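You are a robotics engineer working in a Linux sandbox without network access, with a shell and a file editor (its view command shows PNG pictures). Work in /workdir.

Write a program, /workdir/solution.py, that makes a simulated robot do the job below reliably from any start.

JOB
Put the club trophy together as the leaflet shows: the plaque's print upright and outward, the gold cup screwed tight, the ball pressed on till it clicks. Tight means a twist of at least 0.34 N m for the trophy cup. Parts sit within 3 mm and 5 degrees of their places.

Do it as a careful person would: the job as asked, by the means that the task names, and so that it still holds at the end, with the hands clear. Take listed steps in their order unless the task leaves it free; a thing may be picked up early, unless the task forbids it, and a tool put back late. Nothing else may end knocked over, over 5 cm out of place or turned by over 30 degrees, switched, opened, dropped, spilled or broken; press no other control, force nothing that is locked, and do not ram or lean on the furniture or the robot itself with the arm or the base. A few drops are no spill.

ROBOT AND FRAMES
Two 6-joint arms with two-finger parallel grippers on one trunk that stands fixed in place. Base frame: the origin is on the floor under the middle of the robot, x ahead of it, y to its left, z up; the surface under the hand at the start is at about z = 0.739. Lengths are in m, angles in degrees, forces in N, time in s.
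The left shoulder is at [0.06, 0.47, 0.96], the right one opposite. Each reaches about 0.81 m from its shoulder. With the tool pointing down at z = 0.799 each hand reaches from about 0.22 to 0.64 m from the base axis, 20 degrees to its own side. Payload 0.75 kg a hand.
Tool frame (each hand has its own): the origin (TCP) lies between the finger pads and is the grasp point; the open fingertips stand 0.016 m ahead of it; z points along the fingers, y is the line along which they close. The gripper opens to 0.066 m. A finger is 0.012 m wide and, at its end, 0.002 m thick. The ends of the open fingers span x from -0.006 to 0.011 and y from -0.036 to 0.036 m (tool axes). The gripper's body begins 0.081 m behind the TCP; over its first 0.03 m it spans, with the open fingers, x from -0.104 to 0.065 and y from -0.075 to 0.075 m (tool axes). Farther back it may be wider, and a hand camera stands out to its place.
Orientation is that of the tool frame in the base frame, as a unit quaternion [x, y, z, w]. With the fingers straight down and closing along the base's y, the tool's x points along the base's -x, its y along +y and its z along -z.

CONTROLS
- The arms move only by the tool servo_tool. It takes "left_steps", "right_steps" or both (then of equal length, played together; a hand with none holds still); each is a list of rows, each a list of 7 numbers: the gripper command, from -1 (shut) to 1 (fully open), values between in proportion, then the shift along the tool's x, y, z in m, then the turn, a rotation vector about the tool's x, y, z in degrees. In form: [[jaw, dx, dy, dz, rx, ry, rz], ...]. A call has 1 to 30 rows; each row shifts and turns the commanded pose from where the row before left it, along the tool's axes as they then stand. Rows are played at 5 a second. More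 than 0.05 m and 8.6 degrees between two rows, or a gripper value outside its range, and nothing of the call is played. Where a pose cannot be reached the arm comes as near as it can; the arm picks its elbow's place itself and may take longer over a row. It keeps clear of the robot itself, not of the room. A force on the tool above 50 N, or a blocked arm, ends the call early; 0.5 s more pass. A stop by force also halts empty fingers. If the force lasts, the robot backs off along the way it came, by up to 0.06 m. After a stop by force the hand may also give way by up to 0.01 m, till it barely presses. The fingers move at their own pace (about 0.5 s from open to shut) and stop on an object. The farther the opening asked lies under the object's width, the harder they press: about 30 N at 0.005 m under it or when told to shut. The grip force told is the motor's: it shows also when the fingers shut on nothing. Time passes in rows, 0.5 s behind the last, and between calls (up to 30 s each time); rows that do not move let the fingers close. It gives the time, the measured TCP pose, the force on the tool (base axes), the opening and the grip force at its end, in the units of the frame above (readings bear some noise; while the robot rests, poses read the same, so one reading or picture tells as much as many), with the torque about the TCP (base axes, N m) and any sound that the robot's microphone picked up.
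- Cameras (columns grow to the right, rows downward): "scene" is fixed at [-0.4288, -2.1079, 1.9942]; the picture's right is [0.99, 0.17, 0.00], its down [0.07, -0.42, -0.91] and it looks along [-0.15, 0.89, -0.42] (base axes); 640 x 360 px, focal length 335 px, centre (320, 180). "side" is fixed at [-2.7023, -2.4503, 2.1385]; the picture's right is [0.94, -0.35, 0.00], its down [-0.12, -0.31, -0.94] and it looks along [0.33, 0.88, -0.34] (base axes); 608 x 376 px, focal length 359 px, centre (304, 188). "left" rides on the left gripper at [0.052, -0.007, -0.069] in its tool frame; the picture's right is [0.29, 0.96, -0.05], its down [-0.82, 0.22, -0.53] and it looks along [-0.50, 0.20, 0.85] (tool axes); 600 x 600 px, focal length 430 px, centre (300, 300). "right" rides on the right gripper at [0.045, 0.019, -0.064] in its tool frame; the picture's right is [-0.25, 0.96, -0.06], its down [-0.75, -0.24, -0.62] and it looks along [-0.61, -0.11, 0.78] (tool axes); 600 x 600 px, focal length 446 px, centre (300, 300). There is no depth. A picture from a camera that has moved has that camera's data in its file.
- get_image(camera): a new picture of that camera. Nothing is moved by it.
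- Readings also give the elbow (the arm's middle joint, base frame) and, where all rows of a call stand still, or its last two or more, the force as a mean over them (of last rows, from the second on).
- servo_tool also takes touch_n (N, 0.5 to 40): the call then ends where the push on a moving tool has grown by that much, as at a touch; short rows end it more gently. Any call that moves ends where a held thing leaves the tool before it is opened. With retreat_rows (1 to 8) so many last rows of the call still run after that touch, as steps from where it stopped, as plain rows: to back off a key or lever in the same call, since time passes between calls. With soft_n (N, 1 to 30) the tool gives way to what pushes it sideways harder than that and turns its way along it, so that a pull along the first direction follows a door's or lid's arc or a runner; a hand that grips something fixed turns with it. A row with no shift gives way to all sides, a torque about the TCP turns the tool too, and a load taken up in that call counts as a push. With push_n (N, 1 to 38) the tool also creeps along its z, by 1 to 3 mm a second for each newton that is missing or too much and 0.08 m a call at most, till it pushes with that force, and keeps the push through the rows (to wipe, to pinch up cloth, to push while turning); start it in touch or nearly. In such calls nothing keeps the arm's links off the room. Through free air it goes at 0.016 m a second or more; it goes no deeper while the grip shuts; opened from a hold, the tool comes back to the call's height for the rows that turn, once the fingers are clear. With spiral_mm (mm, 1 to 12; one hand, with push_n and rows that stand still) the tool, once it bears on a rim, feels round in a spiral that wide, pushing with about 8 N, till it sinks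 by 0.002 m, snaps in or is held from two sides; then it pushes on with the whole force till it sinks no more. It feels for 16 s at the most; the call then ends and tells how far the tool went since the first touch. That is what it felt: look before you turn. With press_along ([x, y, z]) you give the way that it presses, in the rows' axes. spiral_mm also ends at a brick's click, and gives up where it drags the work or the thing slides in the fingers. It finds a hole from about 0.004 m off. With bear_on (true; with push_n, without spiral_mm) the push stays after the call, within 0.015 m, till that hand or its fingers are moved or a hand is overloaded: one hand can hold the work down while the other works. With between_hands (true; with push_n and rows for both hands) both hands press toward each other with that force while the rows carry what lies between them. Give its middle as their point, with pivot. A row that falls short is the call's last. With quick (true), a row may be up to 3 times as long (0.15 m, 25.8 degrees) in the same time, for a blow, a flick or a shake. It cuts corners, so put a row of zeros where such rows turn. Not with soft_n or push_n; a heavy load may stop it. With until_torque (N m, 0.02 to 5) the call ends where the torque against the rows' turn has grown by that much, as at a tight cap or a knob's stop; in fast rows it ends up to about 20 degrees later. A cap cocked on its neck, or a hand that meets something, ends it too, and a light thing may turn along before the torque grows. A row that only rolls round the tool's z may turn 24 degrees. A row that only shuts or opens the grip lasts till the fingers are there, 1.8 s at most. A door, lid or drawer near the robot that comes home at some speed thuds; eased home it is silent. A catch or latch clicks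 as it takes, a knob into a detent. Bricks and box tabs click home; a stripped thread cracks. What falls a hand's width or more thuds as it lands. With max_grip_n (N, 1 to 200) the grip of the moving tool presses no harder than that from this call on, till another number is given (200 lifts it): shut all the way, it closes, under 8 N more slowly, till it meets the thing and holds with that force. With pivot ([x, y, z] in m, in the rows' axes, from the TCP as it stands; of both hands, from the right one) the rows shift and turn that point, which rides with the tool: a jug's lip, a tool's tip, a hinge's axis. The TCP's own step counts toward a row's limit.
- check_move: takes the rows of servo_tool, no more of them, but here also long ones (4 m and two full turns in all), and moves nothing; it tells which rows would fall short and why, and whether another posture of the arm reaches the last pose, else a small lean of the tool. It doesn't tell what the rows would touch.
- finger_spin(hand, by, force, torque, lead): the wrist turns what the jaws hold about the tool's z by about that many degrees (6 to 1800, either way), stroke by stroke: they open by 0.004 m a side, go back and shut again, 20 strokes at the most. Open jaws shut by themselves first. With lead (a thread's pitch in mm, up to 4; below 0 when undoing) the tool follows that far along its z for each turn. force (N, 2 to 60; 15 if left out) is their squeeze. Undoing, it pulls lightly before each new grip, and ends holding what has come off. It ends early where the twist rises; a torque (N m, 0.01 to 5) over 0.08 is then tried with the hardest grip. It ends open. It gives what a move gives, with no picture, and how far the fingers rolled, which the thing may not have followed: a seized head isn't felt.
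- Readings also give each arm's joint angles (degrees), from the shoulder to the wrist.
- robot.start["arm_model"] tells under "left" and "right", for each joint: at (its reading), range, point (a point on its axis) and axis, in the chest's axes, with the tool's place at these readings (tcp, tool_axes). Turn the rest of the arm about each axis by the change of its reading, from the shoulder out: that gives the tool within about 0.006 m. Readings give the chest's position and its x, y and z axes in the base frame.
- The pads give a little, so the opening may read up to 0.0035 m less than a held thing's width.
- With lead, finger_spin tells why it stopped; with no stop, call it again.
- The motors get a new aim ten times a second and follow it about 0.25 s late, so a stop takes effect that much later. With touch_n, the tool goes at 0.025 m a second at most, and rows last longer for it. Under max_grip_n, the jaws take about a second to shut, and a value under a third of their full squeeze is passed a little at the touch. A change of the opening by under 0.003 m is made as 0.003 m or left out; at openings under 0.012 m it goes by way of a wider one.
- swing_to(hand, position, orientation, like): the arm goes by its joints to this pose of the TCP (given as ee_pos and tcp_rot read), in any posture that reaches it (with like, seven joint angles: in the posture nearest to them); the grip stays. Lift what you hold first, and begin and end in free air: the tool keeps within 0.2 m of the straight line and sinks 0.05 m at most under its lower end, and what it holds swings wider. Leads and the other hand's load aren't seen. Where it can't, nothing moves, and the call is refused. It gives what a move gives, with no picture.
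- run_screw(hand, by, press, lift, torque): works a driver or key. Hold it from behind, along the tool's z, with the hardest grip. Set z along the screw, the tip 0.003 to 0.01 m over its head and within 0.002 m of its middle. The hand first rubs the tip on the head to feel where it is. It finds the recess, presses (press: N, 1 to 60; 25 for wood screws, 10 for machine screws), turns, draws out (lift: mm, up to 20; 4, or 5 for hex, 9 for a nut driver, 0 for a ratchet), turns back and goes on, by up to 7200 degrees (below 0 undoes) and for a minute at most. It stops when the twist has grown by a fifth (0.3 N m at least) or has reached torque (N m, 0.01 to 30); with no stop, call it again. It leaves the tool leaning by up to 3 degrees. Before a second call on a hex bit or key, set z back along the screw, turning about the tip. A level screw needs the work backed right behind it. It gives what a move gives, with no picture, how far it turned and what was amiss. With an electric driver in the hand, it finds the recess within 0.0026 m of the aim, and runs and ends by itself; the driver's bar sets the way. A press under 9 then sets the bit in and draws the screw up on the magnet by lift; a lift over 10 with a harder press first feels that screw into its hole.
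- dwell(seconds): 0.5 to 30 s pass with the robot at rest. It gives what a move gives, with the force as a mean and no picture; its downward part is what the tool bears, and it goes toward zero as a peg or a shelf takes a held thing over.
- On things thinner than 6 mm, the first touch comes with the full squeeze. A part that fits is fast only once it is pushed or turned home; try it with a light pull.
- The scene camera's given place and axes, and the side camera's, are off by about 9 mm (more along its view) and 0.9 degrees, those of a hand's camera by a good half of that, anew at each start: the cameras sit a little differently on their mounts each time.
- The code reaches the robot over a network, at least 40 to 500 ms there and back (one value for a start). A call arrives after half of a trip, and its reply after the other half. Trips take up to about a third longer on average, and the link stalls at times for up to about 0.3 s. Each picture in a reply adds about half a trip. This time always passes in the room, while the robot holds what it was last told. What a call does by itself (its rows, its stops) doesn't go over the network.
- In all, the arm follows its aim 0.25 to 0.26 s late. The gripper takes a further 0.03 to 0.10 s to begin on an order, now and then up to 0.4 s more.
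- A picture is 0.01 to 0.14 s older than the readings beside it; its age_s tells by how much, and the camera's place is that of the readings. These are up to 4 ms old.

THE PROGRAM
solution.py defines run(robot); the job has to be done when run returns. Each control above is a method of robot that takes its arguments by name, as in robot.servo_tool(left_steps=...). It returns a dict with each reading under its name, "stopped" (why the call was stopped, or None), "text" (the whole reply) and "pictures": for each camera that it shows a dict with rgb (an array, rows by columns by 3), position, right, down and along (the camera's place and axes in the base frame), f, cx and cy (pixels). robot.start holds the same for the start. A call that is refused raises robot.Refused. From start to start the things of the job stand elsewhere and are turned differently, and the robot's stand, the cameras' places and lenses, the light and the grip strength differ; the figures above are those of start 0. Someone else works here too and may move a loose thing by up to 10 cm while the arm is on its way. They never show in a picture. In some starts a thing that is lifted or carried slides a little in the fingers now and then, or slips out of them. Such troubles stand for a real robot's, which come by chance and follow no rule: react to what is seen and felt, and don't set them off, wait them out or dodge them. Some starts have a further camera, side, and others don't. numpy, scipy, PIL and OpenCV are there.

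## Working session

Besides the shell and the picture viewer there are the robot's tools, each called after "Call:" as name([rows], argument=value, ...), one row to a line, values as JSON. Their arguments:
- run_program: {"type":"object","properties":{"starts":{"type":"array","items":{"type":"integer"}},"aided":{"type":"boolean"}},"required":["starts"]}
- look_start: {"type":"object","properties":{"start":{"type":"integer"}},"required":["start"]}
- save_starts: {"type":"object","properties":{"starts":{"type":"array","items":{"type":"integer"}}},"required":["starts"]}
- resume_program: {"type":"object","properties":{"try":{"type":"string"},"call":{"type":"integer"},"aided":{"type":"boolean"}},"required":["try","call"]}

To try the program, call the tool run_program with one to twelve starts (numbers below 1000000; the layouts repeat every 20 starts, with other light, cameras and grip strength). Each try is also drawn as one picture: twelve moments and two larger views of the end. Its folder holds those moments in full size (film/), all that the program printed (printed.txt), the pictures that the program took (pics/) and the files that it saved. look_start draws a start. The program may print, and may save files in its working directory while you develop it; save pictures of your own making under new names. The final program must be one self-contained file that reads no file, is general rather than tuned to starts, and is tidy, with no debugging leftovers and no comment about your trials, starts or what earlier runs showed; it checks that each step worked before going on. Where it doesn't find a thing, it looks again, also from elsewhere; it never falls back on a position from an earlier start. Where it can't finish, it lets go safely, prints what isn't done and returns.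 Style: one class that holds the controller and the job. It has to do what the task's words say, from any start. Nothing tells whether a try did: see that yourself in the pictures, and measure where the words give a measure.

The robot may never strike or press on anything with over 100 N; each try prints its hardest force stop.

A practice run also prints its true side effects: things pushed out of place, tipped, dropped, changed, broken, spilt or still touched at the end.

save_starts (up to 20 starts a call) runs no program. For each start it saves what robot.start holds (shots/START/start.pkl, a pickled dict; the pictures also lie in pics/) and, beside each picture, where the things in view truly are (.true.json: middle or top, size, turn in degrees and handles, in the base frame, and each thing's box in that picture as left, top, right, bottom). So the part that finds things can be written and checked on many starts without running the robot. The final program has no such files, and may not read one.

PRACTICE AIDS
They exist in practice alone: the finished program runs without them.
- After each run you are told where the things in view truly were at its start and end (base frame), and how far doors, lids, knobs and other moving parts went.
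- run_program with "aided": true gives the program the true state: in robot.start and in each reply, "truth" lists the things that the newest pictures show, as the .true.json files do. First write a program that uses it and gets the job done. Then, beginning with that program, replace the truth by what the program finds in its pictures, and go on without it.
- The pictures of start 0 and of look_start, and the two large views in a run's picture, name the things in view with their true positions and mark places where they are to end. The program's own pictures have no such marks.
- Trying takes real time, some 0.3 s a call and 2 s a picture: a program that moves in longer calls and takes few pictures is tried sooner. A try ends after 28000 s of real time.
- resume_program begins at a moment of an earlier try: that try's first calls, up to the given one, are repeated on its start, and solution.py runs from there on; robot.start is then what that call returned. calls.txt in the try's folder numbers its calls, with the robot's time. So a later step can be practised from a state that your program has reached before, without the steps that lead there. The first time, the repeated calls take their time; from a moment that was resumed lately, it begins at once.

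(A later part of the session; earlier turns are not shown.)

```bash
cd /workdir && cat src/a_geom.py src/b_shapes.py src/c_parts.py
```

```text
import copy
import itertools
from types import SimpleNamespace as Record

import cv2
import numpy as np
from numpy.linalg import inv, norm
from scipy.linalg import block_diag
from scipy.spatial import ConvexHull
from scipy.spatial.distance import cdist
from scipy.spatial.transform import Rotation

MM = 1e-3
DEG = np.pi / 180
EX, EY, EZ = np.eye(3)


# ---------------------------------------------------------------- poses
# A pose is a 4 x 4 matrix. Most of these functions also take and give stacks of poses.

def pose(R=np.eye(3), p=(0, 0, 0)):
    T = np.zeros(np.broadcast_shapes(np.shape(R)[:-2], np.shape(p)[:-1]) + (4, 4))
    T[..., :3, :3], T[..., :3, 3], T[..., 3, 3] = R, p, 1
    return T


def shift(x=0.0, y=0.0, z=0.0):
    return pose(p=np.stack(np.broadcast_arrays(x, y, z), -1))


def turn(axis, a):
    i, j = (axis + 1) % 3, (axis + 2) % 3
    T = np.zeros(np.shape(a) + (4, 4)) + np.eye(4)
    T[..., i, i], T[..., i, j], T[..., j, i], T[..., j, j] = np.cos(a), -np.sin(a), np.sin(a), np.cos(a)
    return T


def about_x(degrees):
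    return turn(0, np.radians(degrees))


def about_y(degrees):
    return turn(1, np.radians(degrees))


def about_z(degrees):
    return turn(2, np.radians(degrees))


def scaled(T, factor):
    return pose(T[..., :3, :3], T[..., :3, 3] * factor)


def apply(T, points):
    moved = np.asarray(points) @ np.swapaxes(T[..., :3, :3], -1, -2)
    return moved + (T[..., :3, 3] if np.ndim(points) == 1 else T[..., None, :3, 3])


def unit(v):
    return v / (norm(v, axis=-1, keepdims=True) + 1e-12)


def ramp(x, zero, one):
    return np.clip((x - zero) / (one - zero), 0, 1)


def rot(vector):
    return cv2.Rodrigues(np.array(vector, float))[0]


def rot_between(a, b):
    """The smallest rotation that takes the unit vector a to b."""
    axis = np.cross(a, b)
    return rot(unit(axis) * np.arctan2(norm(axis), a @ b))


def angle(a, b):
    return np.arccos(np.clip(unit(a) @ unit(b), -1, 1))


def nudged(T, step):
    """T shifted by step[:3] and turned about its own origin by step[3:], in its parent's axes. Vectors just add."""
    return T + step if T.ndim == 1 else pose(rot(step[3:]) @ T[:3, :3], T[:3, 3] + step[:3])


def offset(A, B):
    """The step that nudges B to A."""
    if A.ndim == 1:
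        return A - B
    return np.concatenate([A[:3, 3] - B[:3, 3], cv2.Rodrigues(A[:3, :3] @ B[:3, :3].T)[0][:, 0]])


def spread(mm, degrees):
    """The covariance of a pose, from one or three deviations for its place and for its turn."""
    return np.diag(np.r_[np.ones(3) * mm * MM, np.ones(3) * degrees * DEG] ** 2)
# ---------------------------------------------------------------- shapes
# A shape is a list of convex pieces, given in mm. Each piece has samples of its sharp edges
# (point, tangent, two face normals, length, weight), samples of its round walls from which the
# outline follows, spots of known colour, and the corners of its hull.

COLOURS = ("red", "blue", "gold", "mirror", "dark", "pale", "wood", "stone")
BINS = 8


def line(a, b, n1, n2, weight=1.0):
    a, b = np.array(a, float), np.array(b, float)
    length = norm(b - a)
    n = int(length / 1.13) + 1
    points = a + (np.arange(n)[:, None] + 0.5) / n * (b - a)
    return np.c_[points, np.tile(np.r_[unit(b - a), n1, n2, length / n, weight], (n, 1))]


def block(corners, weight=1.0, foot=1.0, spots=(), lines=()):
    """A six-faced solid; corners[i][j][k] lies on the low or high side in x, y and z."""
    c = np.array(corners, float)
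    middle = c.mean((0, 1, 2))

    def normal(axis, side):
        f = np.take(c, side, axis)
        n = unit(np.cross(f[1, 1] - f[0, 0], f[1, 0] - f[0, 1]))
        return n * np.sign(n @ (f.mean((0, 1)) - middle))

    edges = list(lines)
    for along, i, j in itertools.product(range(3), (0, 1), (0, 1)):
        u, v = [a for a in range(3) if a != along]
        a, b = np.moveaxis(c, along, 0)[:, i, j]
        edges.append(line(a, b, normal(u, i), normal(v, j), weight * (foot if (v, j) == (2, 0) else 1)))
    return Record(edges=np.vstack(edges), walls=np.zeros((0, 11)), spots=list(spots), hull=c.reshape(8, 3))


def box(xs, ys, zs, **options):
    return block([[[(x, y, z) for z in zs] for y in ys] for x in xs], **options)


def lathe(profile, rings=(), holes=(), spots=(), frame=np.eye(4), weight=1.0):
    """A turned solid. profile: (r, z) from the foot up; rings: (index, weight) of its visible circles;
    holes: (r, z, normal r, normal z) of circles at a bore; spots: (colour, r, z, normal r, normal z)."""
    p = np.array(profile, float)
    R = frame[:3, :3]
    run = np.diff(p, axis=0)
    normals = np.vstack([(0, -1), unit(run[:, ::-1] * (1, -1)), (0, 1)])

    def around(r, z, n):
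        a = np.arange(n) * 2 * np.pi / n
        return np.c_[r * np.cos(a), r * np.sin(a), np.full(n, z)]

    def circle(r, z, n1, n2, w):
        n = 16 * int(r / 3.07 + 2)
        return np.c_[apply(frame, around(r, z, n)), np.cross(EZ, around(1, 0, n)) @ R.T, around(*n1, n) @ R.T,
                     around(*n2, n) @ R.T, np.tile((2 * np.pi * r / n, w), (n, 1))]

    edges = [np.zeros((0, 14))] + [circle(*p[i], normals[i], normals[i + 1], w) for i, w in rings]
    edges += [circle(r, z, (nr, nz), (nr, nz), 1) for r, z, nr, nz in holes]
    walls = []
    for start, step, normal in zip(p, run, normals[1:]):
        length = norm(step)
        n = int(length / 0.83) + 1
        for r, z in start + (np.arange(n)[:, None] + 0.5) / n * step:
            walls.append(np.r_[apply(frame, (0, 0, z)), R[:, 2], r, normal, length / n, weight])
    marks = [(colour, point, normal) for colour, r, z, nr, nz in spots
             for point, normal in zip(apply(frame, around(r, z, 7)), around(nr, nz, 7) @ R.T)]
    hull = apply(frame, np.vstack([around(r, z, 12) for r, z in p]))
    return Record(edges=np.vstack(edges), walls=np.array(walls), spots=marks, hull=hull)


def directions(n):
    """n directions spread evenly over the sphere."""
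    z = 1 - (2 * np.arange(n) + 1) / n
    a = np.arange(n) * np.pi * (3 - 5 ** 0.5)
    return np.c_[np.sqrt(1 - z * z) * np.cos(a), np.sqrt(1 - z * z) * np.sin(a), z]


def globe(radius, colour):
    return Record(edges=np.zeros((0, 14)), walls=np.zeros((0, 11)), hull=radius * directions(60),
                  spots=[(colour, radius * d, d) for d in directions(24)])


def shape(pieces, sphere=0.0, crease=0.6):
    edges, walls = np.vstack([p.edges for p in pieces]), np.vstack([p.walls for p in pieces])
    edges[:, [0, 1, 2, 12]] *= MM
    walls[:, [0, 1, 2, 6, 9]] *= MM
    spots = [(i, *spot) for i, p in enumerate(pieces) for spot in p.spots]
    corners = np.vstack([p.hull for p in pieces]) * MM
    middle, half = (corners.min(0) + corners.max(0)) / 2, np.ptp(corners, axis=0) / 2
    return Record(
        edges=edges, walls=walls, sphere=sphere * MM, crease=crease, corners=corners, middle=middle, half=half,
        radius=norm(corners - middle, axis=1).max(),
        edge_piece=np.repeat(range(len(pieces)), [len(p.edges) for p in pieces]),
        wall_piece=np.repeat(range(len(pieces)), [len(p.walls) for p in pieces]),
        spot_piece=np.array([s[0] for s in spots], int), spot_colour=np.array([COLOURS.index(s[1]) for s in spots], int),
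        spots=np.array([s[2] for s in spots]).reshape(-1, 3) * MM,
        spot_normals=np.array([s[3] for s in spots]).reshape(-1, 3),
        planes=[np.unique(ConvexHull(p.hull * MM).equations.round(6), axis=0) for p in pieces])


def outline(form, eye):
    """All candidate outline samples of a shape seen from eye: points, tangents, lengths, weights, pieces.
    The weight of a sample that faces away is zero."""
    e, w = form.edges, form.walls
    sight = unit(eye - e[:, :3])
    f1, f2 = (sight * e[:, 6:9]).sum(1), (sight * e[:, 9:12]).sum(1)
    crease = np.where(np.minimum(f1, f2) > 0, form.crease, 1.0)
    parts = [(e[:, :3], e[:, 3:6], e[:, 12], e[:, 13] * crease * (np.maximum(f1, f2) > 0.03), form.edge_piece)]
    axis, r, nr, nz = w[:, 3:6], w[:, 6:7], w[:, 7:8], w[:, 8:9]
    height = ((eye - w[:, :3]) * axis).sum(1, keepdims=True)
    out = eye - w[:, :3] - height * axis
    cos = (nr * r - nz * height) / (nr * norm(out, axis=1, keepdims=True) + 1e-9)
    sin = np.sqrt(np.clip(1 - cos * cos, 0, 1))
    for side in (-1, 1):
        radial = cos * unit(out) + side * sin * np.cross(axis, unit(out))
        parts.append((w[:, :3] + r * radial, nr * axis - nz * radial, w[:, 9] / np.maximum(sin[:, 0], 0.3),
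                      w[:, 10] * (sin[:, 0] > 0.1), form.wall_piece))
    if form.sphere:
        a, k = np.arange(160) * np.pi / 80, form.sphere / norm(eye)
        radial = np.c_[np.cos(a), np.sin(a), 0 * a] @ rot_between(EZ, unit(eye)).T
        parts.append((form.sphere * (k * unit(eye) + np.sqrt(max(1 - k * k, 0)) * radial), np.cross(unit(eye), radial),
                      np.full(160, form.sphere * np.pi / 80), np.ones(160), np.zeros(160, int)))
    return [np.concatenate(column) for column in zip(*parts)]


def hidden(form, eye, points, own=None, margin=-0.3 * MM):
    """Which points the shape, grown by margin, hides from eye. A point's own piece does not count."""
    result = np.zeros(len(points), bool)
    rays = points - eye
    for i, planes in enumerate(form.planes):
        start = planes[:, :3] @ eye + planes[:, 3] - margin
        rate = rays @ planes[:, :3].T + 1e-12
        cross = -start / rate
        enter = np.where(rate < 0, cross, 0).max(1)
        leave = np.where(rate > 0, cross, 1).min(1)
        hit = np.maximum(enter, 0) < np.minimum(leave, 1)
        result |= hit if own is None else hit & (own != i)
    return result


def distance_to(form, points, reach):
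    """How far the points lie outside the shape; exact only up to about reach."""
    result = (np.abs(points - form.middle) - form.half).max(-1)
    near = result < reach
    result[near] = np.min([(points[near] @ p[:, :3].T + p[:, 3]).max(1) for p in form.planes], axis=0)
    return result
# ---------------------------------------------------------------- the kit
# Nominal sizes in mm. The kit's true size is one factor that is estimated along with the poses.

BLOCK_TOP, BLOCK_FRONT, ROD_Y, ROD_TOP = 39.4, -57.7, -14.1, 123.0
ROD_WIDTH = 6 * MM
SOCKETS = (shift(-36.7, 28.1, 67.6) @ about_y(22), shift(36.7, 46.2, 67.6) @ about_y(-22))


def base_shape():
    rod, front = shift(y=ROD_Y), BLOCK_FRONT - 9.5
    pieces = [
        box((-64.7, 64.7), (BLOCK_FRONT, -BLOCK_FRONT), (0, BLOCK_TOP), foot=0.4,
            spots=[("stone", (x, y, BLOCK_TOP), EZ) for x in (-55, -25, 25, 55) for y in (-48, -15, 15)]),
        lathe([(12.2, BLOCK_TOP), (10.7, 46.7)], [(0, 1.5), (1, 1.5)], spots=[("mirror", 7, 46.7, 0, 1)], frame=rod),
        lathe([(2.9, 46.7), (2.9, ROD_TOP - 1), (1.9, ROD_TOP)], [(2, 1)], frame=rod),
        box((-42, 42), (front, BLOCK_FRONT), (1.9, 5), weight=0.7)]
    pieces += [lathe([(8.35, -27), (8.35, 0)], [(1, 2)], [(5.3, -1.4, -0.7, 0.7)],
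                     [("gold", 8.35, -12, 1, 0), ("mirror", 6.5, 0, 0, 1)], socket, weight=2) for socket in SOCKETS]
    for side in (-1, 1):
        pieces.append(box(sorted((36.8 * side, 44.8 * side)), (front, front + 1.2), (1.9, 39.2),
                          spots=[("gold", (40 * side, front, z), -EY) for z in (12, 30)]))
        pieces.append(box(sorted((40.9 * side, 44.8 * side)), (front + 0.4, BLOCK_FRONT), (1.9, 39.2),
                          spots=[("mirror", (42.5 * side, front + 4.5, 39.2), EZ)]))
    return shape(pieces)


def column_shape():
    return shape([lathe([(20, 0.7), (20, 3.5), (19.8, 8), (19.8, 52), (20, 56.5), (19.8, 60), (19.3, 60.6)],
                        [(0, 0.4), (1, 1), (2, 1.5), (3, 1.5), (4, 1.5), (5, 1)],
                        [(13.2, 58.5, -0.7, 0.7), (14.5, 60.6, 0, 1)],
                        [("blue", 20, 20, 1, 0), ("blue", 20, 42, 1, 0), ("blue", 16.5, 60, 0, 1), ("dark", 7, 58, 0, 1)])])


def disc_shape():
    return shape([lathe([(27, 1), (27, 10.8), (25.6, 12.2)], [(0, 0.4), (1, 1)], [(3.4, 10.5, -0.7, 0.7), (5, 12.2, 0, 1)],
                        [("pale", 12, 12, 0, 1), ("pale", 22, 12, 0, 1), ("dark", 1, 10.5, 0, 1)])])


def cup_shape():
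    return shape([
        lathe([(7.1, 23), (12.7, 26), (20.8, 33), (24.3, 42), (25.3, 51), (26, 60.3)], [(5, 1)],
              [(4.3, 58.7, -0.7, 0.7), (5.7, 60.3, 0, 1)],
              [("mirror", 12, 60, 0, 1), ("mirror", 22, 60, 0, 1), ("gold", 24, 44, 1, -0.2)]),
        lathe([(7.1, 12.8), (7.1, 23)]),
        lathe([(17.9, 0), (17.9, 3.6), (7.1, 12.8)], [(0, 1), (1, 0.7)], spots=[("gold", 13, 7, 0.7, 0.7)])])


def peg_piece():
    return lathe([(2.8, -27.9), (3.85, -26.8), (3.85, -16.6)], [(0, 2), (2, 1)], weight=3,
                 spots=[("mirror", 3.85, -20, 1, 0), ("mirror", 3.85, -25, 1, 0), ("mirror", 1.5, -27.9, 0, -1)])


def plaque_shape(faces=(("mirror", -1), ("dark", 1))):
    spots = [(colour, (x, 2 * side, z), side * EY) for colour, side in faces for x in (-32, -22, 22, 32) for z in (8, 28, 40)]
    return shape([box((-40, 40), (-2, 2), (0, 50), spots=spots)])


def cue_shape():
    return shape([lathe([(4.65, 0), (4.6, 73.5), (4.5, 77.2), (3, 162), (2.9, 168), (2.85, 170)],
                        [(0, 2), (1, 3), (2, 1), (3, 2), (4, 2), (5, 3)],
                        spots=[("dark", 4.6, 45, 1, 0), ("dark", 4.6, 62, 1, 0), ("wood", 4.2, 95, 1, 0),
                               ("wood", 3.6, 130, 1, 0), ("blue", 1, 170, 0, 1)])])


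def stand_shape(filled=False):
    pieces = [box((-30, 30), (-30, 30), (0, 4.2), foot=0.5,
                  spots=[("wood", (x, y, 4.2), EZ) for x in (-22, 0, 22) for y in (-24, 24)])]
    pieces += [box((-30, 30), sorted((3.1 * side, 16.3 * side)), (4.2, 20.2), foot=0.3,
                   spots=[("wood", (x, 10 * side, 20.2), EZ) for x in (-22, 0, 22)]) for side in (-1, 1)]
    return shape(pieces + [box((-40, 40), (-2, 2), (4.5, 54.5))] * filled)


def rack_shape():
    holes = [lathe([(5.6, 0), (5.6, 1)], holes=[(5.6, 27.7, 0, 1)], frame=shift(x)).edges for x in (-55, 0, 55)]
    return shape([box((-85, 85), (-22.5, 22.5), (0, 27.7), foot=0.5, lines=holes,
                      spots=[("wood", (x, y, 27.7), EZ) for x in (-75, -28, 28, 75) for y in (-14, 14)])])


def finger_piece(side, gap, back, front, **options):
    """A length of finger between two sections, each given as (z, lowest x, highest x, inner y, outer y)."""
    return block([[[(s[i], side * (gap / MM / 2 + s[j]), s[0]) for s in (back, front)] for j in (3, 4)] for i in (1, 2)],
                 **options)


def fingertip_shape(gap):
    return shape([finger_piece(side, gap, (-15, -15.5, 13.2, 3.3, 15.4), (16.2, -4.5, 5.6, 0.1, 1.8), foot=0,
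                               spots=[("dark", (x, side * gap / MM / 2, z), -side * EY) for x, z in ((0, 10), (0, 3), (7, -8))])
                  for side in (-1, 1)], crease=0)


def gripper_shape(gap, whole):
    """What hides things: the fingers, a little enlarged, and if whole also the rest of the hand."""
    pieces = [finger_piece(side, gap, (-60, -33, 25.5, 6.5, 37), (17, -5.3, 6.3, -0.6, 2.4)) for side in (-1, 1)]
    if whole:
        pieces += [box((-30, 30), (-75, 75), (-112, -62)), box((-104, 65), (-28, 28), (-135, -81)),
                   box((35, 65), (-28, 28), (-81, -55)), box((-32, 32), (-32, 32), (-230, -110))]
    return shape(pieces)


def turned(step, *postures, arc=360):
    """The postures, each at every step of degrees about the vertical."""
    return np.concatenate([about_z(np.arange(0, arc, step)) @ scaled(p, MM) for p in postures or [pose()]])


def holds(width, tilt, places, copies=(pose(),), frame=pose()):
    """Grips across width at each of the places (x and z on the part, z on the fingers). The tool points along the
    frame's -z or leans from it by up to tilt; copies are the symmetries of the part that give further grips."""
    rows = list(itertools.product(enumerate(places), range(-tilt, tilt + 1, 10), copies))
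    return Record(width=width * MM, pads=np.array([place[2] for (_, place), _, _ in rows]) * MM,
                  poses=np.array([T @ shift(x * MM, 0, z * MM) @ frame @ about_y(180 + lean) for (_, (x, z, _)), lean, T in rows]),
                  prices=np.array([0.2 * rank + (lean / 55) ** 2 for (rank, _), lean, _ in rows]))


def kind(form, colours, rests=None, fallen=None, support=0.55, grips=()):
    """One of the colours shows on the thing; rests and fallen are its poses on a table; a true fit reaches support."""
    return Record(form=form, colours=[BINS + COLOURS.index(c) for c in colours.split()], rests=rests, fallen=fallen,
                  support=support, grips=grips)


def seat(host, T, depth, tolerance, tip=0, proud=0):
    """A part belongs at T in host. Its end at z = tip enters depth before that and must be aimed within tolerance.
    Until it is screwed or pressed home, it stands proud by so much."""
    return Record(host=host, pose=scaled(T, MM), depth=depth * MM, tolerance=tolerance * MM, tip=tip * MM, proud=proud * MM)


UPRIGHT = pose()[None]
GLOBE, PEG, BLANK = shape([globe(17, "red")], sphere=17), shape([peg_piece()]), plaque_shape(faces=())
BACK_TO_FRONT, UPSIDE_DOWN = about_z(180), shift(z=50 * MM) @ about_y(180)
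FLIPS = pose(), BACK_TO_FRONT, UPSIDE_DOWN, UPSIDE_DOWN @ BACK_TO_FRONT
CUP_ON_SIDE, BALL_ON_PEG = shift(-30, 0, 17.7) @ about_y(81), shift(z=17) @ about_y(61)
CUE = kind(cue_shape(), "wood", None, turned(6, shift(-85, 0, 4.7) @ about_y(90.5)), 0.5,
           [holds(7, 90, [(0, 152, 8), (0, 130, 8), (0, 108, 8), (0, 145, 14), (0, 105, 14), (0, 70, 14)])])
KINDS = {
    "ball": kind(shape([globe(17, "red"), peg_piece()], sphere=17), "red", shift(z=17 * MM)[None],
                 grips=[holds(34, 130, [(0, 0, 8)])]),
    "column": kind(column_shape(), "blue", UPRIGHT, turned(12, shift(-30, 0, 20) @ about_y(90), arc=180), 0.46,
                   [holds(40, 90, [(0, 42, 7), (0, 50, 7)])]),
    "cup": kind(cup_shape(), "gold", UPRIGHT, np.r_[turned(12, CUP_ON_SIDE), turned(360, shift(z=60.3) @ about_y(180))],
                grips=[holds(51, 150, [(0, 52, 8), (0, 47, 10)])]),
    "disc": kind(disc_shape(), "pale", UPRIGHT, None, 0.5, [holds(54, 50, [(0, 7, 11), (0, 8.5, 12)])]),
    "rack": kind(rack_shape(), "wood", turned(6, about_z(180), arc=180)),
    "base": kind(base_shape(), "gold", turned(8), support=0.48),
    "stand": kind(stand_shape(), "wood", turned(8, about_z(180), arc=180), support=0.5),
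    "plaque": kind(plaque_shape(), "mirror dark", None,
                   turned(8, shift(0, -25, 2) @ about_x(-90), shift(0, 25, 2) @ about_x(90), arc=180),
                   grips=[holds(4, 60, [(0, 43, 10), (-28, 43, 10), (28, 43, 10)], FLIPS),
                          holds(50, 50, [(22, 25, 15), (-22, 25, 15), (22, 25, 18), (-22, 25, 18)], FLIPS, about_x(90))]),
    "first cue": CUE,
    "second cue": CUE}
RACK_HOLES = "rack", [shift(x, 0, 5) for x in (-55, 0, 55)]
HOLDERS = {"plaque": ("stand", [shift(z=4.5)]), "first cue": RACK_HOLES, "second cue": RACK_HOLES}

# How a part may be set down to be taken anew. The other parts are passed from hand to hand.
RELAYS = dict(column=UPRIGHT, disc=UPRIGHT, cup=np.r_[UPRIGHT, turned(60, CUP_ON_SIDE)], ball=turned(60, BALL_ON_PEG))

# The steps of the leaflet, in its order.
SEATS = {
    "plaque": seat("base", shift(0, BLOCK_FRONT - 5, 5), 34.2, 0.5),
    "column": seat("base", shift(0, ROD_Y, BLOCK_TOP), 7.3, 1.0),
    "disc": seat("base", shift(0, ROD_Y, BLOCK_TOP + 60), 23.6, 0.7),
    "cup": seat("base", shift(0, ROD_Y, BLOCK_TOP + 72), 11.6, 0.6, proud=4.6),
    "ball": seat("cup", shift(z=76.3), 11.9, 0.7, tip=-27.9, proud=4),
    "first cue": seat("base", SOCKETS[0] @ shift(z=-25), 25, 0.7),
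    "second cue": seat("base", SOCKETS[1] @ shift(z=-25), 25, 0.7)}

# The cup is tight at 0.34 N m; the wrist's friction reads as twist too, so it is turned up to this reading.
AMPLE_TWIST = 0.58

# What a new grip is worth against awkward postures, and how many moves a step may take.
DETOUR, PATIENCE = 9.0, 24

# The leaflet and other tall things stand behind the rack: the arms keep out of there (m).
BACKDROP, BACKDROP_HEIGHT = 0.085, 0.28

# Where the left hand surveys the table from (x, y, heading, lean); the right one mirrors it.
STATIONS = np.array([(0.38, 0.40, 65, 10), (0.25, 0.18, 0, 5), (0.31, 0.06, 25, -5), (0.36, 0.17, -60, 0)])
```

```bash
cd /workdir && cat src/d_vision.py src/e_arm.py
```

```text
# ---------------------------------------------------------------- fitting shapes to pictures
# Here a pose T takes a shape, at its nominal size, into the camera's frame.

def prepare(picture):
    """A picture with its gradients and half-size maps: one for each edge direction and each colour."""
    rgb = picture["rgb"].astype(np.float32)
    small = cv2.resize(cv2.GaussianBlur(rgb, (0, 0), 1.0), None, fx=0.5, fy=0.5, interpolation=cv2.INTER_AREA)
    plain = small[(small.min(2) > 0.6 * small.max(2)) & (small.max(2) > 70)]
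    white = np.median(plain, axis=0) if len(plain) > 500 else np.full(3, 150.0)
    opponent = np.array([[0.33, 0.34, 0.33], [0.6, -0.6, 0], [0.35, 0.35, -0.7]], np.float32)
    smooth = cv2.GaussianBlur(rgb ** 0.8 @ opponent.T * np.float32(190 / white.mean() ** 0.8), (0, 0), 0.7)
    gx, gy = (cv2.Scharr(smooth, cv2.CV_32F, *d) / 32 for d in ((1, 0), (0, 1)))
    xx, yy, xy = (cv2.GaussianBlur((a * b).sum(2), (0, 0), 0.7) for a, b in ((gx, gx), (gy, gy), (gx, gy)))
    strength = np.hypot(xx - yy, 2 * xy) ** 0.5
    heading = np.arctan2(2 * xy, xx - yy)
    grain = max(2.5 * np.median(strength), 1.5)
    response = strength ** 2 / (strength ** 2 + (1.5 * grain) ** 2)
    maps = []
    for k in range(BINS):
        m = cv2.dilate(response * ramp(np.cos(heading - np.float32(2 * np.pi * k / BINS)), 0.55, 0.88), np.ones((3, 3)))
        maps.append(cv2.GaussianBlur(m[::2, ::2], (0, 0), 0.9))
    balanced = (small / white ** 0.7 / white.mean() ** 0.3).astype(np.float32)
    hue, sat, val = cv2.split(cv2.cvtColor(balanced, cv2.COLOR_RGB2HSV))
    around = cv2.medianBlur(np.clip(val * 100, 0, 255).astype(np.uint8), 101) / np.float32(100) + 0.01

    def near(h, full, none):
        return ramp(np.abs((hue - h + 180) % 360 - 180), none, full)

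    lit = ramp(val * sat, 0.05, 0.12)
    gold = near(38, 17, 27) * ramp(sat, 0.3, 0.5) * lit
    colours = dict(red=near(0, 10, 18) * ramp(sat, 0.55, 0.75) * lit, blue=near(212, 22, 35) * ramp(sat, 0.2, 0.4) * lit,
                   gold=gold, mirror=np.maximum(gold, near(35, 25, 60) * ramp(small[..., 0], 205, 235) * 0.8),
                   dark=ramp(val, 0.7, 0.45), pale=ramp(sat, 0.3, 0.2) * ramp(val / around, 0.9, 1.15) * ramp(val, 0.5, 0.7),
                   wood=near(25, 28, 42) * ramp(sat, 0.14, 0.26) * ramp(val, 0.25, 0.45),
                   stone=np.maximum(ramp(val, 0.9, 0.6), 0.5 * ramp(val, 1.15, 1.4)) * ramp(sat * val, 0.3, 0.2))
    return Record(gx=gx, gy=gy, grain=grain, maps=np.array(maps + [colours[c] for c in COLOURS], np.float32),
                  f=picture["f"], centre=np.array([picture["cx"], picture["cy"]]) - 0.5,
                  rgb=picture["rgb"])


def project(view, points):
    return points[..., :2] / np.maximum(points[..., 2:], 1e-3) * view.f + view.centre


def in_sight(view, points):
    """Which points of the camera's frame fall on the picture."""
    rows, columns = view.rgb.shape[:2]
    u, v = project(view, points).T
    return (points[:, 2] > 0.01) & (u > 3) & (v > 3) & (u < columns - 4) & (v < rows - 4)


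def unhidden(view, form, T, points, pieces, screens):
    """Which points of the shape are in plain view; screens lists the (shape, pose) of other things."""
    seen = in_sight(view, apply(T, points))
    seen[seen] = ~hidden(form, inv(T)[:3, 3], points[seen], pieces[seen])
    for other, place in screens:
        back = inv(place)
        seen[seen] = ~hidden(other, back[:3, 3], apply(back @ T, points[seen]))
    return seen


def trace(view, form, T, screens=(), count=260):
    """About count visible outline samples, spaced evenly in the picture, and the share that is visible."""
    points, tangents, lengths, weights, pieces = outline(form, inv(T)[:3, 3])
    P = apply(T, points)
    span = norm(project(view, P + tangents @ T[:3, :3].T * lengths[:, None]) - project(view, P), axis=1)
    span = np.minimum(span, 12) * (weights > 0) * np.maximum(weights, 1)
    spacing = max(span.sum() / count, 2.0)
    chosen = np.flatnonzero(np.diff(np.r_[0, np.cumsum(span)] // spacing) > 0)
    index = chosen[unhidden(view, form, T, points[chosen], pieces[chosen], screens)]
    return Record(index=index, points=points[index], tangents=tangents[index], weights=np.minimum(weights[index], 1),
                  pieces=pieces[index], spacing=spacing, share=len(index) / max(len(chosen), 1))


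def imaged(view, samples, T):
    """The samples' pixels and normals, and how far they move along these as T is nudged."""
    P = apply(T, samples.points)
    pixels = project(view, P)
    along = unit(project(view, P + samples.tangents @ T[:3, :3].T * 1e-4) - pixels)
    normals = along[:, ::-1] * (1, -1)
    g = np.c_[normals, -(normals * P[:, :2]).sum(1) / P[:, 2]] * view.f / P[:, 2:]
    return pixels, normals, np.c_[g, np.cross(P - T[:3, 3], g)]


def edge_peaks(view, pixels, normals, reach):
    """Distances and strengths (0 to 1) of the picture's edges along each normal."""
    steps = np.arange(-reach - 1, reach + 2, 0.75, dtype=np.float32)
    u, v = (pixels[:, None] + steps[:, None] * normals[:, None]).astype(np.float32).transpose(2, 0, 1)
    gx, gy = (cv2.remap(g, u, v, cv2.INTER_CUBIC) for g in (view.gx, view.gy))
    nx, ny = normals[:, 0, None, None], normals[:, 1, None, None]
    across, along = ((gx * nx + gy * ny) ** 2).sum(2), ((gx * ny - gy * nx) ** 2).sum(2)
    m = np.sqrt(across)
    before, here, after = m[:, :-2], m[:, 1:-1], m[:, 2:]
    peak = (here > before) & (here >= after)
    distance = steps[1:-1] + 0.375 * peak * (before - after) / np.minimum(before - 2 * here + after, -1e-6)
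    clean = np.maximum(across - 3 * along, 0)[:, 1:-1]
    return distance, peak * clean / (clean + view.grain ** 2) * (here / (here.max(1, keepdims=True) + 1e-6)) ** 0.3


def colour_spots(view, form, T, screens=()):
    """Pixels and map numbers of the visible spots of known colour."""
    facing = (unit(inv(T)[:3, 3] - form.spots) * form.spot_normals).sum(1) > 0.25
    facing[facing] = unhidden(view, form, T, form.spots[facing], form.spot_piece[facing], screens)
    return project(view, apply(T, form.spots[facing])), BINS + form.spot_colour[facing]


def colour_match(view, form, T, screens=()):
    """How well each colour that should show does show."""
    pixels, layers = colour_spots(view, form, T, screens)
    u, v = np.round(pixels / 2 - 0.25).astype(int).T
    values = view.maps[layers, v, u]
    return {COLOURS[k - BINS]: float(values[layers == k].mean()) for k in np.unique(layers)}


def refine(view, form, T, prior, precision, screens=(), widths=(4, 2.5, 1.5, 1, 0.8)):
    """Draws the outline onto the picture's edges. Gives None if too little of the shape is in view."""
    for width in np.array(widths) * max(0.4 * MM * view.f / max(norm(apply(T, form.middle)), 0.07), 1):
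        samples = trace(view, form, T, screens)
        if len(samples.index) < 12:
            return None
        pixels, normals, J = imaged(view, samples, T)
        distance, strength = edge_peaks(view, pixels, normals, 2 * width + 1)
        rows, step, away = np.arange(len(J)), np.zeros(6), offset(T, prior)
        for _ in range(4):
            miss = distance - (J @ step)[:, None]
            pull = strength / (1 + (miss / width / 1.5) ** 2) ** 2
            best = pull.argmax(1)
            w = samples.weights * pull[rows, best] * min(samples.spacing / 10, 1) / (0.45 * width) ** 2
            information = J.T @ (J * w[:, None])
            gradient = J.T @ (w * distance[rows, best])
            step = np.linalg.solve(information + precision, gradient - precision @ away)
        T = nudged(T, step)
    support = pull[rows, best]
    away = offset(T, prior)
    return Record(pose=T, information=information, gradient=gradient - information @ step, share=samples.share,
                  support=np.average(support, weights=samples.weights), length=samples.weights.sum() * samples.spacing,
                  surprise=away @ precision @ away, colours=colour_match(view, form, T, screens),
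                  middle=apply(T, form.middle), pixel=norm(apply(T, form.middle)) / view.f / form.half.mean(),
                  samples=samples, supports=support, misses=miss[rows, best])


def slide(view, form, T, reach, screens=(), scatter=None):
    """Slides the shape's outline and colours over the picture by up to reach pixels.
    Gives the best match and the pose moved there; scatter is the covariance of the shift, if known."""
    samples = trace(view, form, T, screens, 90)
    if len(samples.index) < 8:
        return 0.0, T
    pixels, normals, _ = imaged(view, samples, T)
    layers = np.round(np.arctan2(normals[:, 1], normals[:, 0]) * BINS / np.pi).astype(int) % BINS
    weights = samples.weights / (samples.weights.sum() + 4)
    spots, colours = colour_spots(view, form, T, screens)
    if len(colours):
        kinds, which, counts = np.unique(colours, return_inverse=True, return_counts=True)
        pixels, layers = np.r_[pixels, spots], np.r_[layers, colours]
        weights = np.r_[weights, 0.5 / len(kinds) / counts[which]]
    n = int(reach / 2) + 1
    total = np.zeros((2 * n + 1, 2 * n + 1), np.float32)
    for layer, (u, v), w in zip(layers, np.round(pixels / 2).astype(int), weights.astype(np.float32)):
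        top, left = max(n - v, 0), max(n - u, 0)
        patch = view.maps[layer, v - n + top:v + n + 1, u - n + left:u + n + 1]
        total[top:top + patch.shape[0], left:left + patch.shape[1]] += w * patch
    moves = 2 * np.dstack(np.meshgrid(np.arange(-n, n + 1), np.arange(-n, n + 1))).reshape(-1, 2)
    total = total.ravel()
    if scatter is not None:
        total = total - 0.006 * (moves @ inv(scatter) * moves).sum(1)
    middle = apply(T, form.middle)
    return total.max(), shift(*moves[total.argmax()] * middle[2] / view.f) @ T


def merit(fit):
    colour = np.mean(list(fit.colours.values())) if fit.colours else 0.6
    return (fit.support + 0.4 * colour) * fit.length / (fit.length + 15) - 0.004 * fit.surprise


def locate(view, form, prior, covariance, screens=(), tries=24):
    """The best fit of a shape that is expected at prior, as far from it as the covariance allows."""
    covariance = covariance + np.diag([1e-9] * 3 + [1e-7] * 3)
    middle = apply(prior, form.middle)
    if middle[2] < 0.03:
        return None
    g = np.c_[np.eye(2), -middle[:2] / middle[2]] * view.f / middle[2]
    J = np.c_[g, np.cross(middle - prior[:3, 3], g)]
    scatter = J @ covariance @ J.T + 4 * np.eye(2)
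    reach = min(3.2 * np.sqrt(scatter.diagonal().max()), 130)
    gain = covariance @ J.T @ inv(scatter)
    steps = np.random.default_rng(0).standard_normal((tries, 6)) @ np.linalg.cholesky(covariance).T
    steps[0] = 0
    steps -= steps @ J.T @ gain.T
    starts = sorted((slide(view, form, nudged(prior, s), reach, screens, scatter) for s in steps), key=lambda s: -s[0])
    precision = inv(covariance)
    fits = [refine(view, form, T, prior, precision, screens) for T in [prior] + [T for _, T in starts[:1 + tries // 6]]]
    fits = [f for f in fits if f]
    if not fits:
        return None
    return refine(view, form, max(fits, key=merit).pose, prior, precision, screens, (1.2, 0.8, 0.8))


def convincing(fit, support):
    return fit.support > support and np.mean(list(fit.colours.values()) or [1]) > 0.3


def testimony(fit, expected, noise):
    """Information and gradient of a fit at the expected pose, weakened by noise. Blur makes outlines read
    a part of a pixel too small, so a thing is a little nearer than it looks."""
    sight = np.r_[fit.middle, 0, 0, 0]
    weaken = inv(np.eye(6) + fit.information @ (noise + np.outer(sight, sight) * (0.004 + 0.25 * fit.pixel) ** 2))
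    information = weaken @ fit.information
    return information, weaken @ fit.gradient - information @ (offset(expected, fit.pose) + 0.3 * fit.pixel * sight)


def lettering(view, T, screens):
    """Whether the plaque's face towards the camera is the printed one, and how much more ink its lower half has
    than its upper half: the long lines stand below the short title. Gives None where the view doesn't tell."""
    eye = unit(inv(T)[:3, 3] - BLANK.middle)
    x, z = np.meshgrid(np.arange(-34, 34, 0.4), np.arange(6, 44, 0.4))
    points = np.dstack([x, np.full_like(x, 2 * np.sign(eye[1])), z]).reshape(-1, 3) * MM
    seen = unhidden(view, BLANK, T, points, np.zeros(len(points)), screens).reshape(x.shape)
    seen = cv2.erode(seen.astype(np.uint8), np.ones((7, 7))) > 0
    if abs(eye[1]) < 0.3 or seen.mean() < 0.3:
        return None, 0.0
    u, v = project(view, apply(T, points)).astype(np.float32).T.reshape(2, *x.shape)
    red, _, blue = cv2.split(cv2.remap(view.rgb, u, v, cv2.INTER_LINEAR).astype(np.float32) + 10)
    ink = 1 - red / cv2.morphologyEx(red, cv2.MORPH_CLOSE, np.ones((19, 7)))
    ends = seen & (np.abs(np.abs(x) - 25) < 5)
    lower, upper = ink[ends & (z < 24)], ink[ends & (z > 26)]
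    balance = lower.mean() - upper.mean() if min(len(lower), len(upper)) > 120 else 0.0
    return bool(abs(balance) > 0.05 or np.median((blue / red)[seen]) < 0.65), balance
# ---------------------------------------------------------------- the arms

HANDS = ("left", "right")
OTHER = dict(left="right", right="left")
SENSE = dict(left=-1, right=1)
SHOULDER = dict(left=shift(0.06, 0.47, 0.96), right=shift(0.06, -0.47, 0.96))
UPPER_ARM, FOREARM, WRIST = shift(0.06, 0, 0.3), shift(z=0.3), shift(z=0.1998)
LOWEST = np.radians([-170, -98, 20, -172, 8, -172])
HIGHEST = np.radians([170, 69, 172, 172, 124, 172])
COMFORT = np.radians([20, 10, 25, 25, 18, 25])
PLAY = spread(0.7, 0.15)
TRIM = np.radians([0.2, 0.8, 0.3, 0.2, 0.4, 0.3])
STIFFNESS = np.array([185, 190, 360, 55, 120, 13])
TOUCH = np.zeros(3)
FULL_GAP = 0.066
PADS = shift(z=0.009)
FINGERTIPS = np.array([(-0.005, 0, 0.016), (0.006, 0, 0.016)])
DECK = shape([box((-400, 187), (-700, 700), (600, 837))])


def links(hand, q):
    """The poses of the forearm and of the tool at the joint angles q."""
    s = SENSE[hand]
    forearm = SHOULDER[hand] @ turn(2, s * q[..., 0]) @ turn(1, q[..., 1]) @ UPPER_ARM @ turn(1, q[..., 2])
    return forearm, forearm @ FOREARM @ turn(2, s * q[..., 3]) @ turn(1, q[..., 4]) @ turn(2, s * q[..., 5]) @ WRIST


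def forward(hand, q):
    return links(hand, q)[1]


def inverse(hand, T):
    """The joint angles for a tool pose; NaN where the arm is too short."""
    s = SENSE[hand]
    x, y, z = np.moveaxis((inv(SHOULDER[hand]) @ T @ inv(WRIST))[..., :3, 3], -1, 0)
    upper, fore, crank = norm(UPPER_ARM[:3, 3]), FOREARM[2, 3], np.arctan2(UPPER_ARM[0, 3], UPPER_ARM[2, 3])
    cos = (x * x + y * y + z * z - upper ** 2 - fore ** 2) / (2 * upper * fore)
    bend = np.arccos(np.where(np.abs(cos) <= 1, cos, np.nan))
    heading = np.arctan2(y, x)
    lean = np.arctan2(np.hypot(x, y), z) - np.arctan2(fore * np.sin(bend), upper + fore * cos)
    W = turn(1, -lean - bend) @ turn(2, -heading) @ T
    return np.stack([s * heading, lean - crank, bend + crank, s * np.arctan2(W[..., 1, 2], W[..., 0, 2]),
                     np.arccos(np.clip(W[..., 2, 2], -1, 1)), s * np.arctan2(W[..., 2, 1], -W[..., 2, 0])], -1)


def derivative(function, q):
    here = function(q)
    return np.array([offset(function(q + step), here) for step in 1e-4 * np.eye(6)]).T / 1e-4


def read_joints(hand, reply):
    """The joint angles of a reply, sharpened by its finer reading of the tool's pose."""
    q = np.radians(np.delete(reply[hand + "_joint angles"], 2))
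    read = pose(Rotation.from_quat(reply[hand + "_tcp_rot"]).as_matrix(), reply[hand + "_ee_pos"])
    J = derivative(lambda angles: forward(hand, angles), q)
    return q + J.T @ np.linalg.solve(J @ J.T + np.diag([0.004] * 3 + [1] * 3), offset(read, forward(hand, q)))


def camera_pose(picture):
    axes = np.c_[picture["right"], picture["down"], picture["along"]]
    return pose(Rotation.from_matrix(axes).as_matrix(), picture["position"])


def strain(q):
    """How awkward a posture is: 0 well inside the joints' ranges, infinite outside."""
    spare = np.minimum(q - LOWEST, HIGHEST - q)
    return np.where((spare > 0).all(-1), 2 * (ramp(spare, COMFORT, 0) ** 2).sum(-1), np.inf)


def hand_spheres(gap, eye):
    """Spheres (x, y, z, radius) that fill a hand with its camera at eye."""
    finger = [(x, y, z, r) for xs, y, z, r in (
        ((-3, 1, 5), 1.3, 13.5, 2.8), ((-5, 1, 7), 3.3, 7, 4), ((-6, 6), 5.5, -1, 5.5), ((-8, 7), 8.5, -12, 8),
        ((-10, 8), 12.5, -27, 12), ((-10, 8), 18, -46, 17), ((0,), 24, -68, 24)) for x in xs]
    spheres = [(x, side * (gap / MM / 2 + y), z, r) for side in (-1, 1) for x, y, z, r in finger]
    spheres += [(0, y, -95, 32) for y in (-55, -20, 20, 55)]
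    spheres += [(-50, 0, -110, 34), (-82, 0, -108, 34), (*eye / MM, 23), (42, eye[1] / MM, -98, 28),
                (0, 0, -135, 44), (0, 0, -170, 40), (0, 0, -200, 46)]
    return np.array(spheres) * MM


def resample(hand, corners, stride, twist):
    """A path through joint postures in steps of at most stride (m) and twist (rad) of the tool."""
    path = []
    for a, b in zip(corners, corners[1:]):
        T = forward(hand, np.linspace(a, b, 5))
        moves = norm(np.reshape([offset(B, A) for A, B in zip(T, T[1:])], (4, 2, 3)), axis=2)
        count = max(4 * (moves / (stride, twist)).max(), np.abs(b - a).max() / twist)
        path.extend(np.linspace(a, b, int(count) + 2)[1:])
```

```bash
cd /workdir && cat src/f_belief.py
```

```text
class TrophyBuilder:
    """The controller and the job."""

    def __init__(self, robot):
        self.robot = robot
        self.reply = robot.start
        self.joints = {hand: read_joints(hand, self.reply) for hand in HANDS}
        self.aims = dict(self.joints)
        self.jaws = dict.fromkeys(HANDS, FULL_GAP)
        self.lag_trim = {hand: np.zeros((2, 6)) for hand in HANDS}
        self.forms = {name: k.form for name, k in KINDS.items()}
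        self.random = np.random.default_rng(1)
        self.calibrated = set()
        self.last_seen = None
        self.bench = None
        self.site = None
        self.widths = dict.fromkeys(HANDS, 0.0)
        self.clicked = False
        self.done = []

        blocks = {"size": (np.zeros(1), np.diag([0.05 ** 2])), "table": (np.array([0.739]), np.diag([0.008 ** 2]))}
        for hand in HANDS:
            mount = inv(forward(hand, self.joints[hand])) @ camera_pose(self.reply["pictures"][hand])
            blocks[hand, "zeros"] = np.zeros(6), np.diag(np.radians([1, 1.5, 2, 3, 3, 3]) ** 2)
            blocks[hand, "play"] = np.zeros(6), PLAY
            blocks[hand, "mount"] = mount, spread(4.5, 0.45)
        blocks.update({name: (pose(), spread(0, 0)) for name in KINDS})
        ends = np.cumsum([len(c) for _, c in blocks.values()])
        self.slots = {key: slice(end - len(c), end) for (key, (_, c)), end in zip(blocks.items(), ends)}
        self.state = {key: value for key, (value, _) in blocks.items()}
        self.cov = block_diag(*[c for _, c in blocks.values()])
        self.parent = {}
        for hand in HANDS:
            self.assume(lambda: (self.tool(hand) - forward(hand, self.joints[hand]))[:3, 3], [7 * MM] * 3)

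    # ------------------------------------------------------------ belief
    # One Kalman filter holds the kit's size, the table's height, the errors of both arms and cameras,
    # and the pose of each thing in its parent: the room, a hand or another thing.

    @property
    def size(self):
        return np.exp(self.state["size"][0])

    @property
    def table(self):
        return self.state["table"][0]

    def gap(self, hand):
        return self.reply[hand + "_finger_gap"]

    def known(self, name):
        return name in ("room", *HANDS) or (name in self.parent and self.known(self.parent[name]))

    def things(self):
        return [name for name in KINDS if self.known(name)]

    def free_hands(self):
        return [hand for hand in HANDS if not self.held(hand)]

    def held(self, hand):
        return next((name for name, parent in self.parent.items() if parent == hand), None)

    def tool(self, hand, q=None):
        q = self.joints[hand] if q is None else q
        return forward(hand, q + self.state[hand, "zeros"]) @ nudged(pose(), self.state[hand, "play"])

    def solve(self, hand, T):
        """The readings at which the tool truly is at T."""
        return inverse(hand, T @ inv(nudged(pose(), self.state[hand, "play"]))) - self.state[hand, "zeros"]

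    def place(self, name):
        if name == "room":
            return pose()
        return self.tool(name) if name in HANDS else self.place(self.parent[name]) @ self.state[name]

    def middle(self, name):
        return apply(self.place(name), self.forms[name].middle * self.size)

    def sensitivity(self, function):
        """The value of a function of the belief, and its derivative by the state."""
        here = function()
        H = np.zeros((len(offset(here, here)), len(self.cov)))

        def slope(key, step):
            kept, self.state[key] = self.state[key], nudged(self.state[key], 1e-4 * step)
            there, self.state[key] = function(), kept
            return offset(there, here) / 1e-4

        for key, slot in self.slots.items():
            n = slot.stop - slot.start
            if slope(key, np.sqrt(np.arange(n) + 2)).any():
                H[:, slot] = np.transpose([slope(key, step) for step in np.eye(n)])
        return here, H

    def fuse(self, H, information, gradient):
        cross = self.cov @ H.T
        gain = cross @ inv(np.eye(len(H)) + information @ H @ cross)
        self.cov = self.cov - gain @ information @ cross.T
        self.cov = (self.cov + self.cov.T) / 2
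        step = gain @ gradient
        self.state = {key: nudged(self.state[key], step[slot]) for key, slot in self.slots.items()}

    def assume(self, function, deviations):
        """Takes in that a function of the belief is zero, within the deviations."""
        miss, H = self.sensitivity(function)
        information = np.diag(np.power(deviations, -2.0))
        self.fuse(H, information, -information @ miss)

    def loosen(self, name, covariance, pivot=None):
        """Allows that a thing has moved; the covariance is given at pivot, a pose in its parent, or at the thing."""
        T = self.state[name]
        pivot = T if pivot is None else pivot
        B = block_diag(pivot[:3, :3], pivot[:3, :3])
        B[:3, 3:] = np.cross(pivot[:3, :3].T, (T - pivot)[:3, 3]).T
        self.cov[self.slots[name], self.slots[name]] += B @ covariance @ B.T

    def suppose(self, name, T, covariance, parent="room"):
        self.state[name], self.parent[name] = T, parent
        self.cov[self.slots[name]] = self.cov[:, self.slots[name]] = 0
        self.loosen(name, covariance, pose(p=T[:3, 3]))

    def attach(self, name, parent):
        self.state[name], H = self.sensitivity(lambda: inv(self.place(parent)) @ self.place(name))
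        self.parent[name] = parent
        change = np.eye(len(self.cov))
        change[self.slots[name]] = H
        self.cov = change @ self.cov @ change.T

    def assume_resting(self, name, rest):
        """Takes in that a thing lies on the table as in rest, whatever its place and heading."""
        def miss():
            T = self.place(name)
            return np.r_[T[2, 3] - self.table - rest[2, 3] * self.size, T[:2, :3] @ rest[2, :3]]

        lean = dict(ball=90, plaque=2).get(name, 0.15 if rest[2, 2] > 0.99 else 2)
        self.assume(miss, [0.4 * MM, lean * DEG, lean * DEG])

    def belief(self):
        return copy.deepcopy((self.state, self.cov, self.parent))

    def believe(self, belief):
        self.state, self.cov, self.parent = copy.deepcopy(belief)

    def note(self, reply):
        """Takes in a reply. The play of an arm is forgotten as it moves."""
        self.reply = reply
        self.clicked |= "cup" in self.done and "click" in reply["text"]
        for hand in HANDS:
            q, slot = read_joints(hand, reply), self.slots[hand, "play"]
            kept = np.exp(-np.sqrt(norm(q - self.joints[hand]) / 1.5))
            self.joints[hand] = q
            self.state[hand, "play"] = kept * self.state[hand, "play"]
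            self.cov[slot] *= kept
            self.cov[:, slot] *= kept
            self.cov[slot, slot] += (1 - kept ** 2) * PLAY
```

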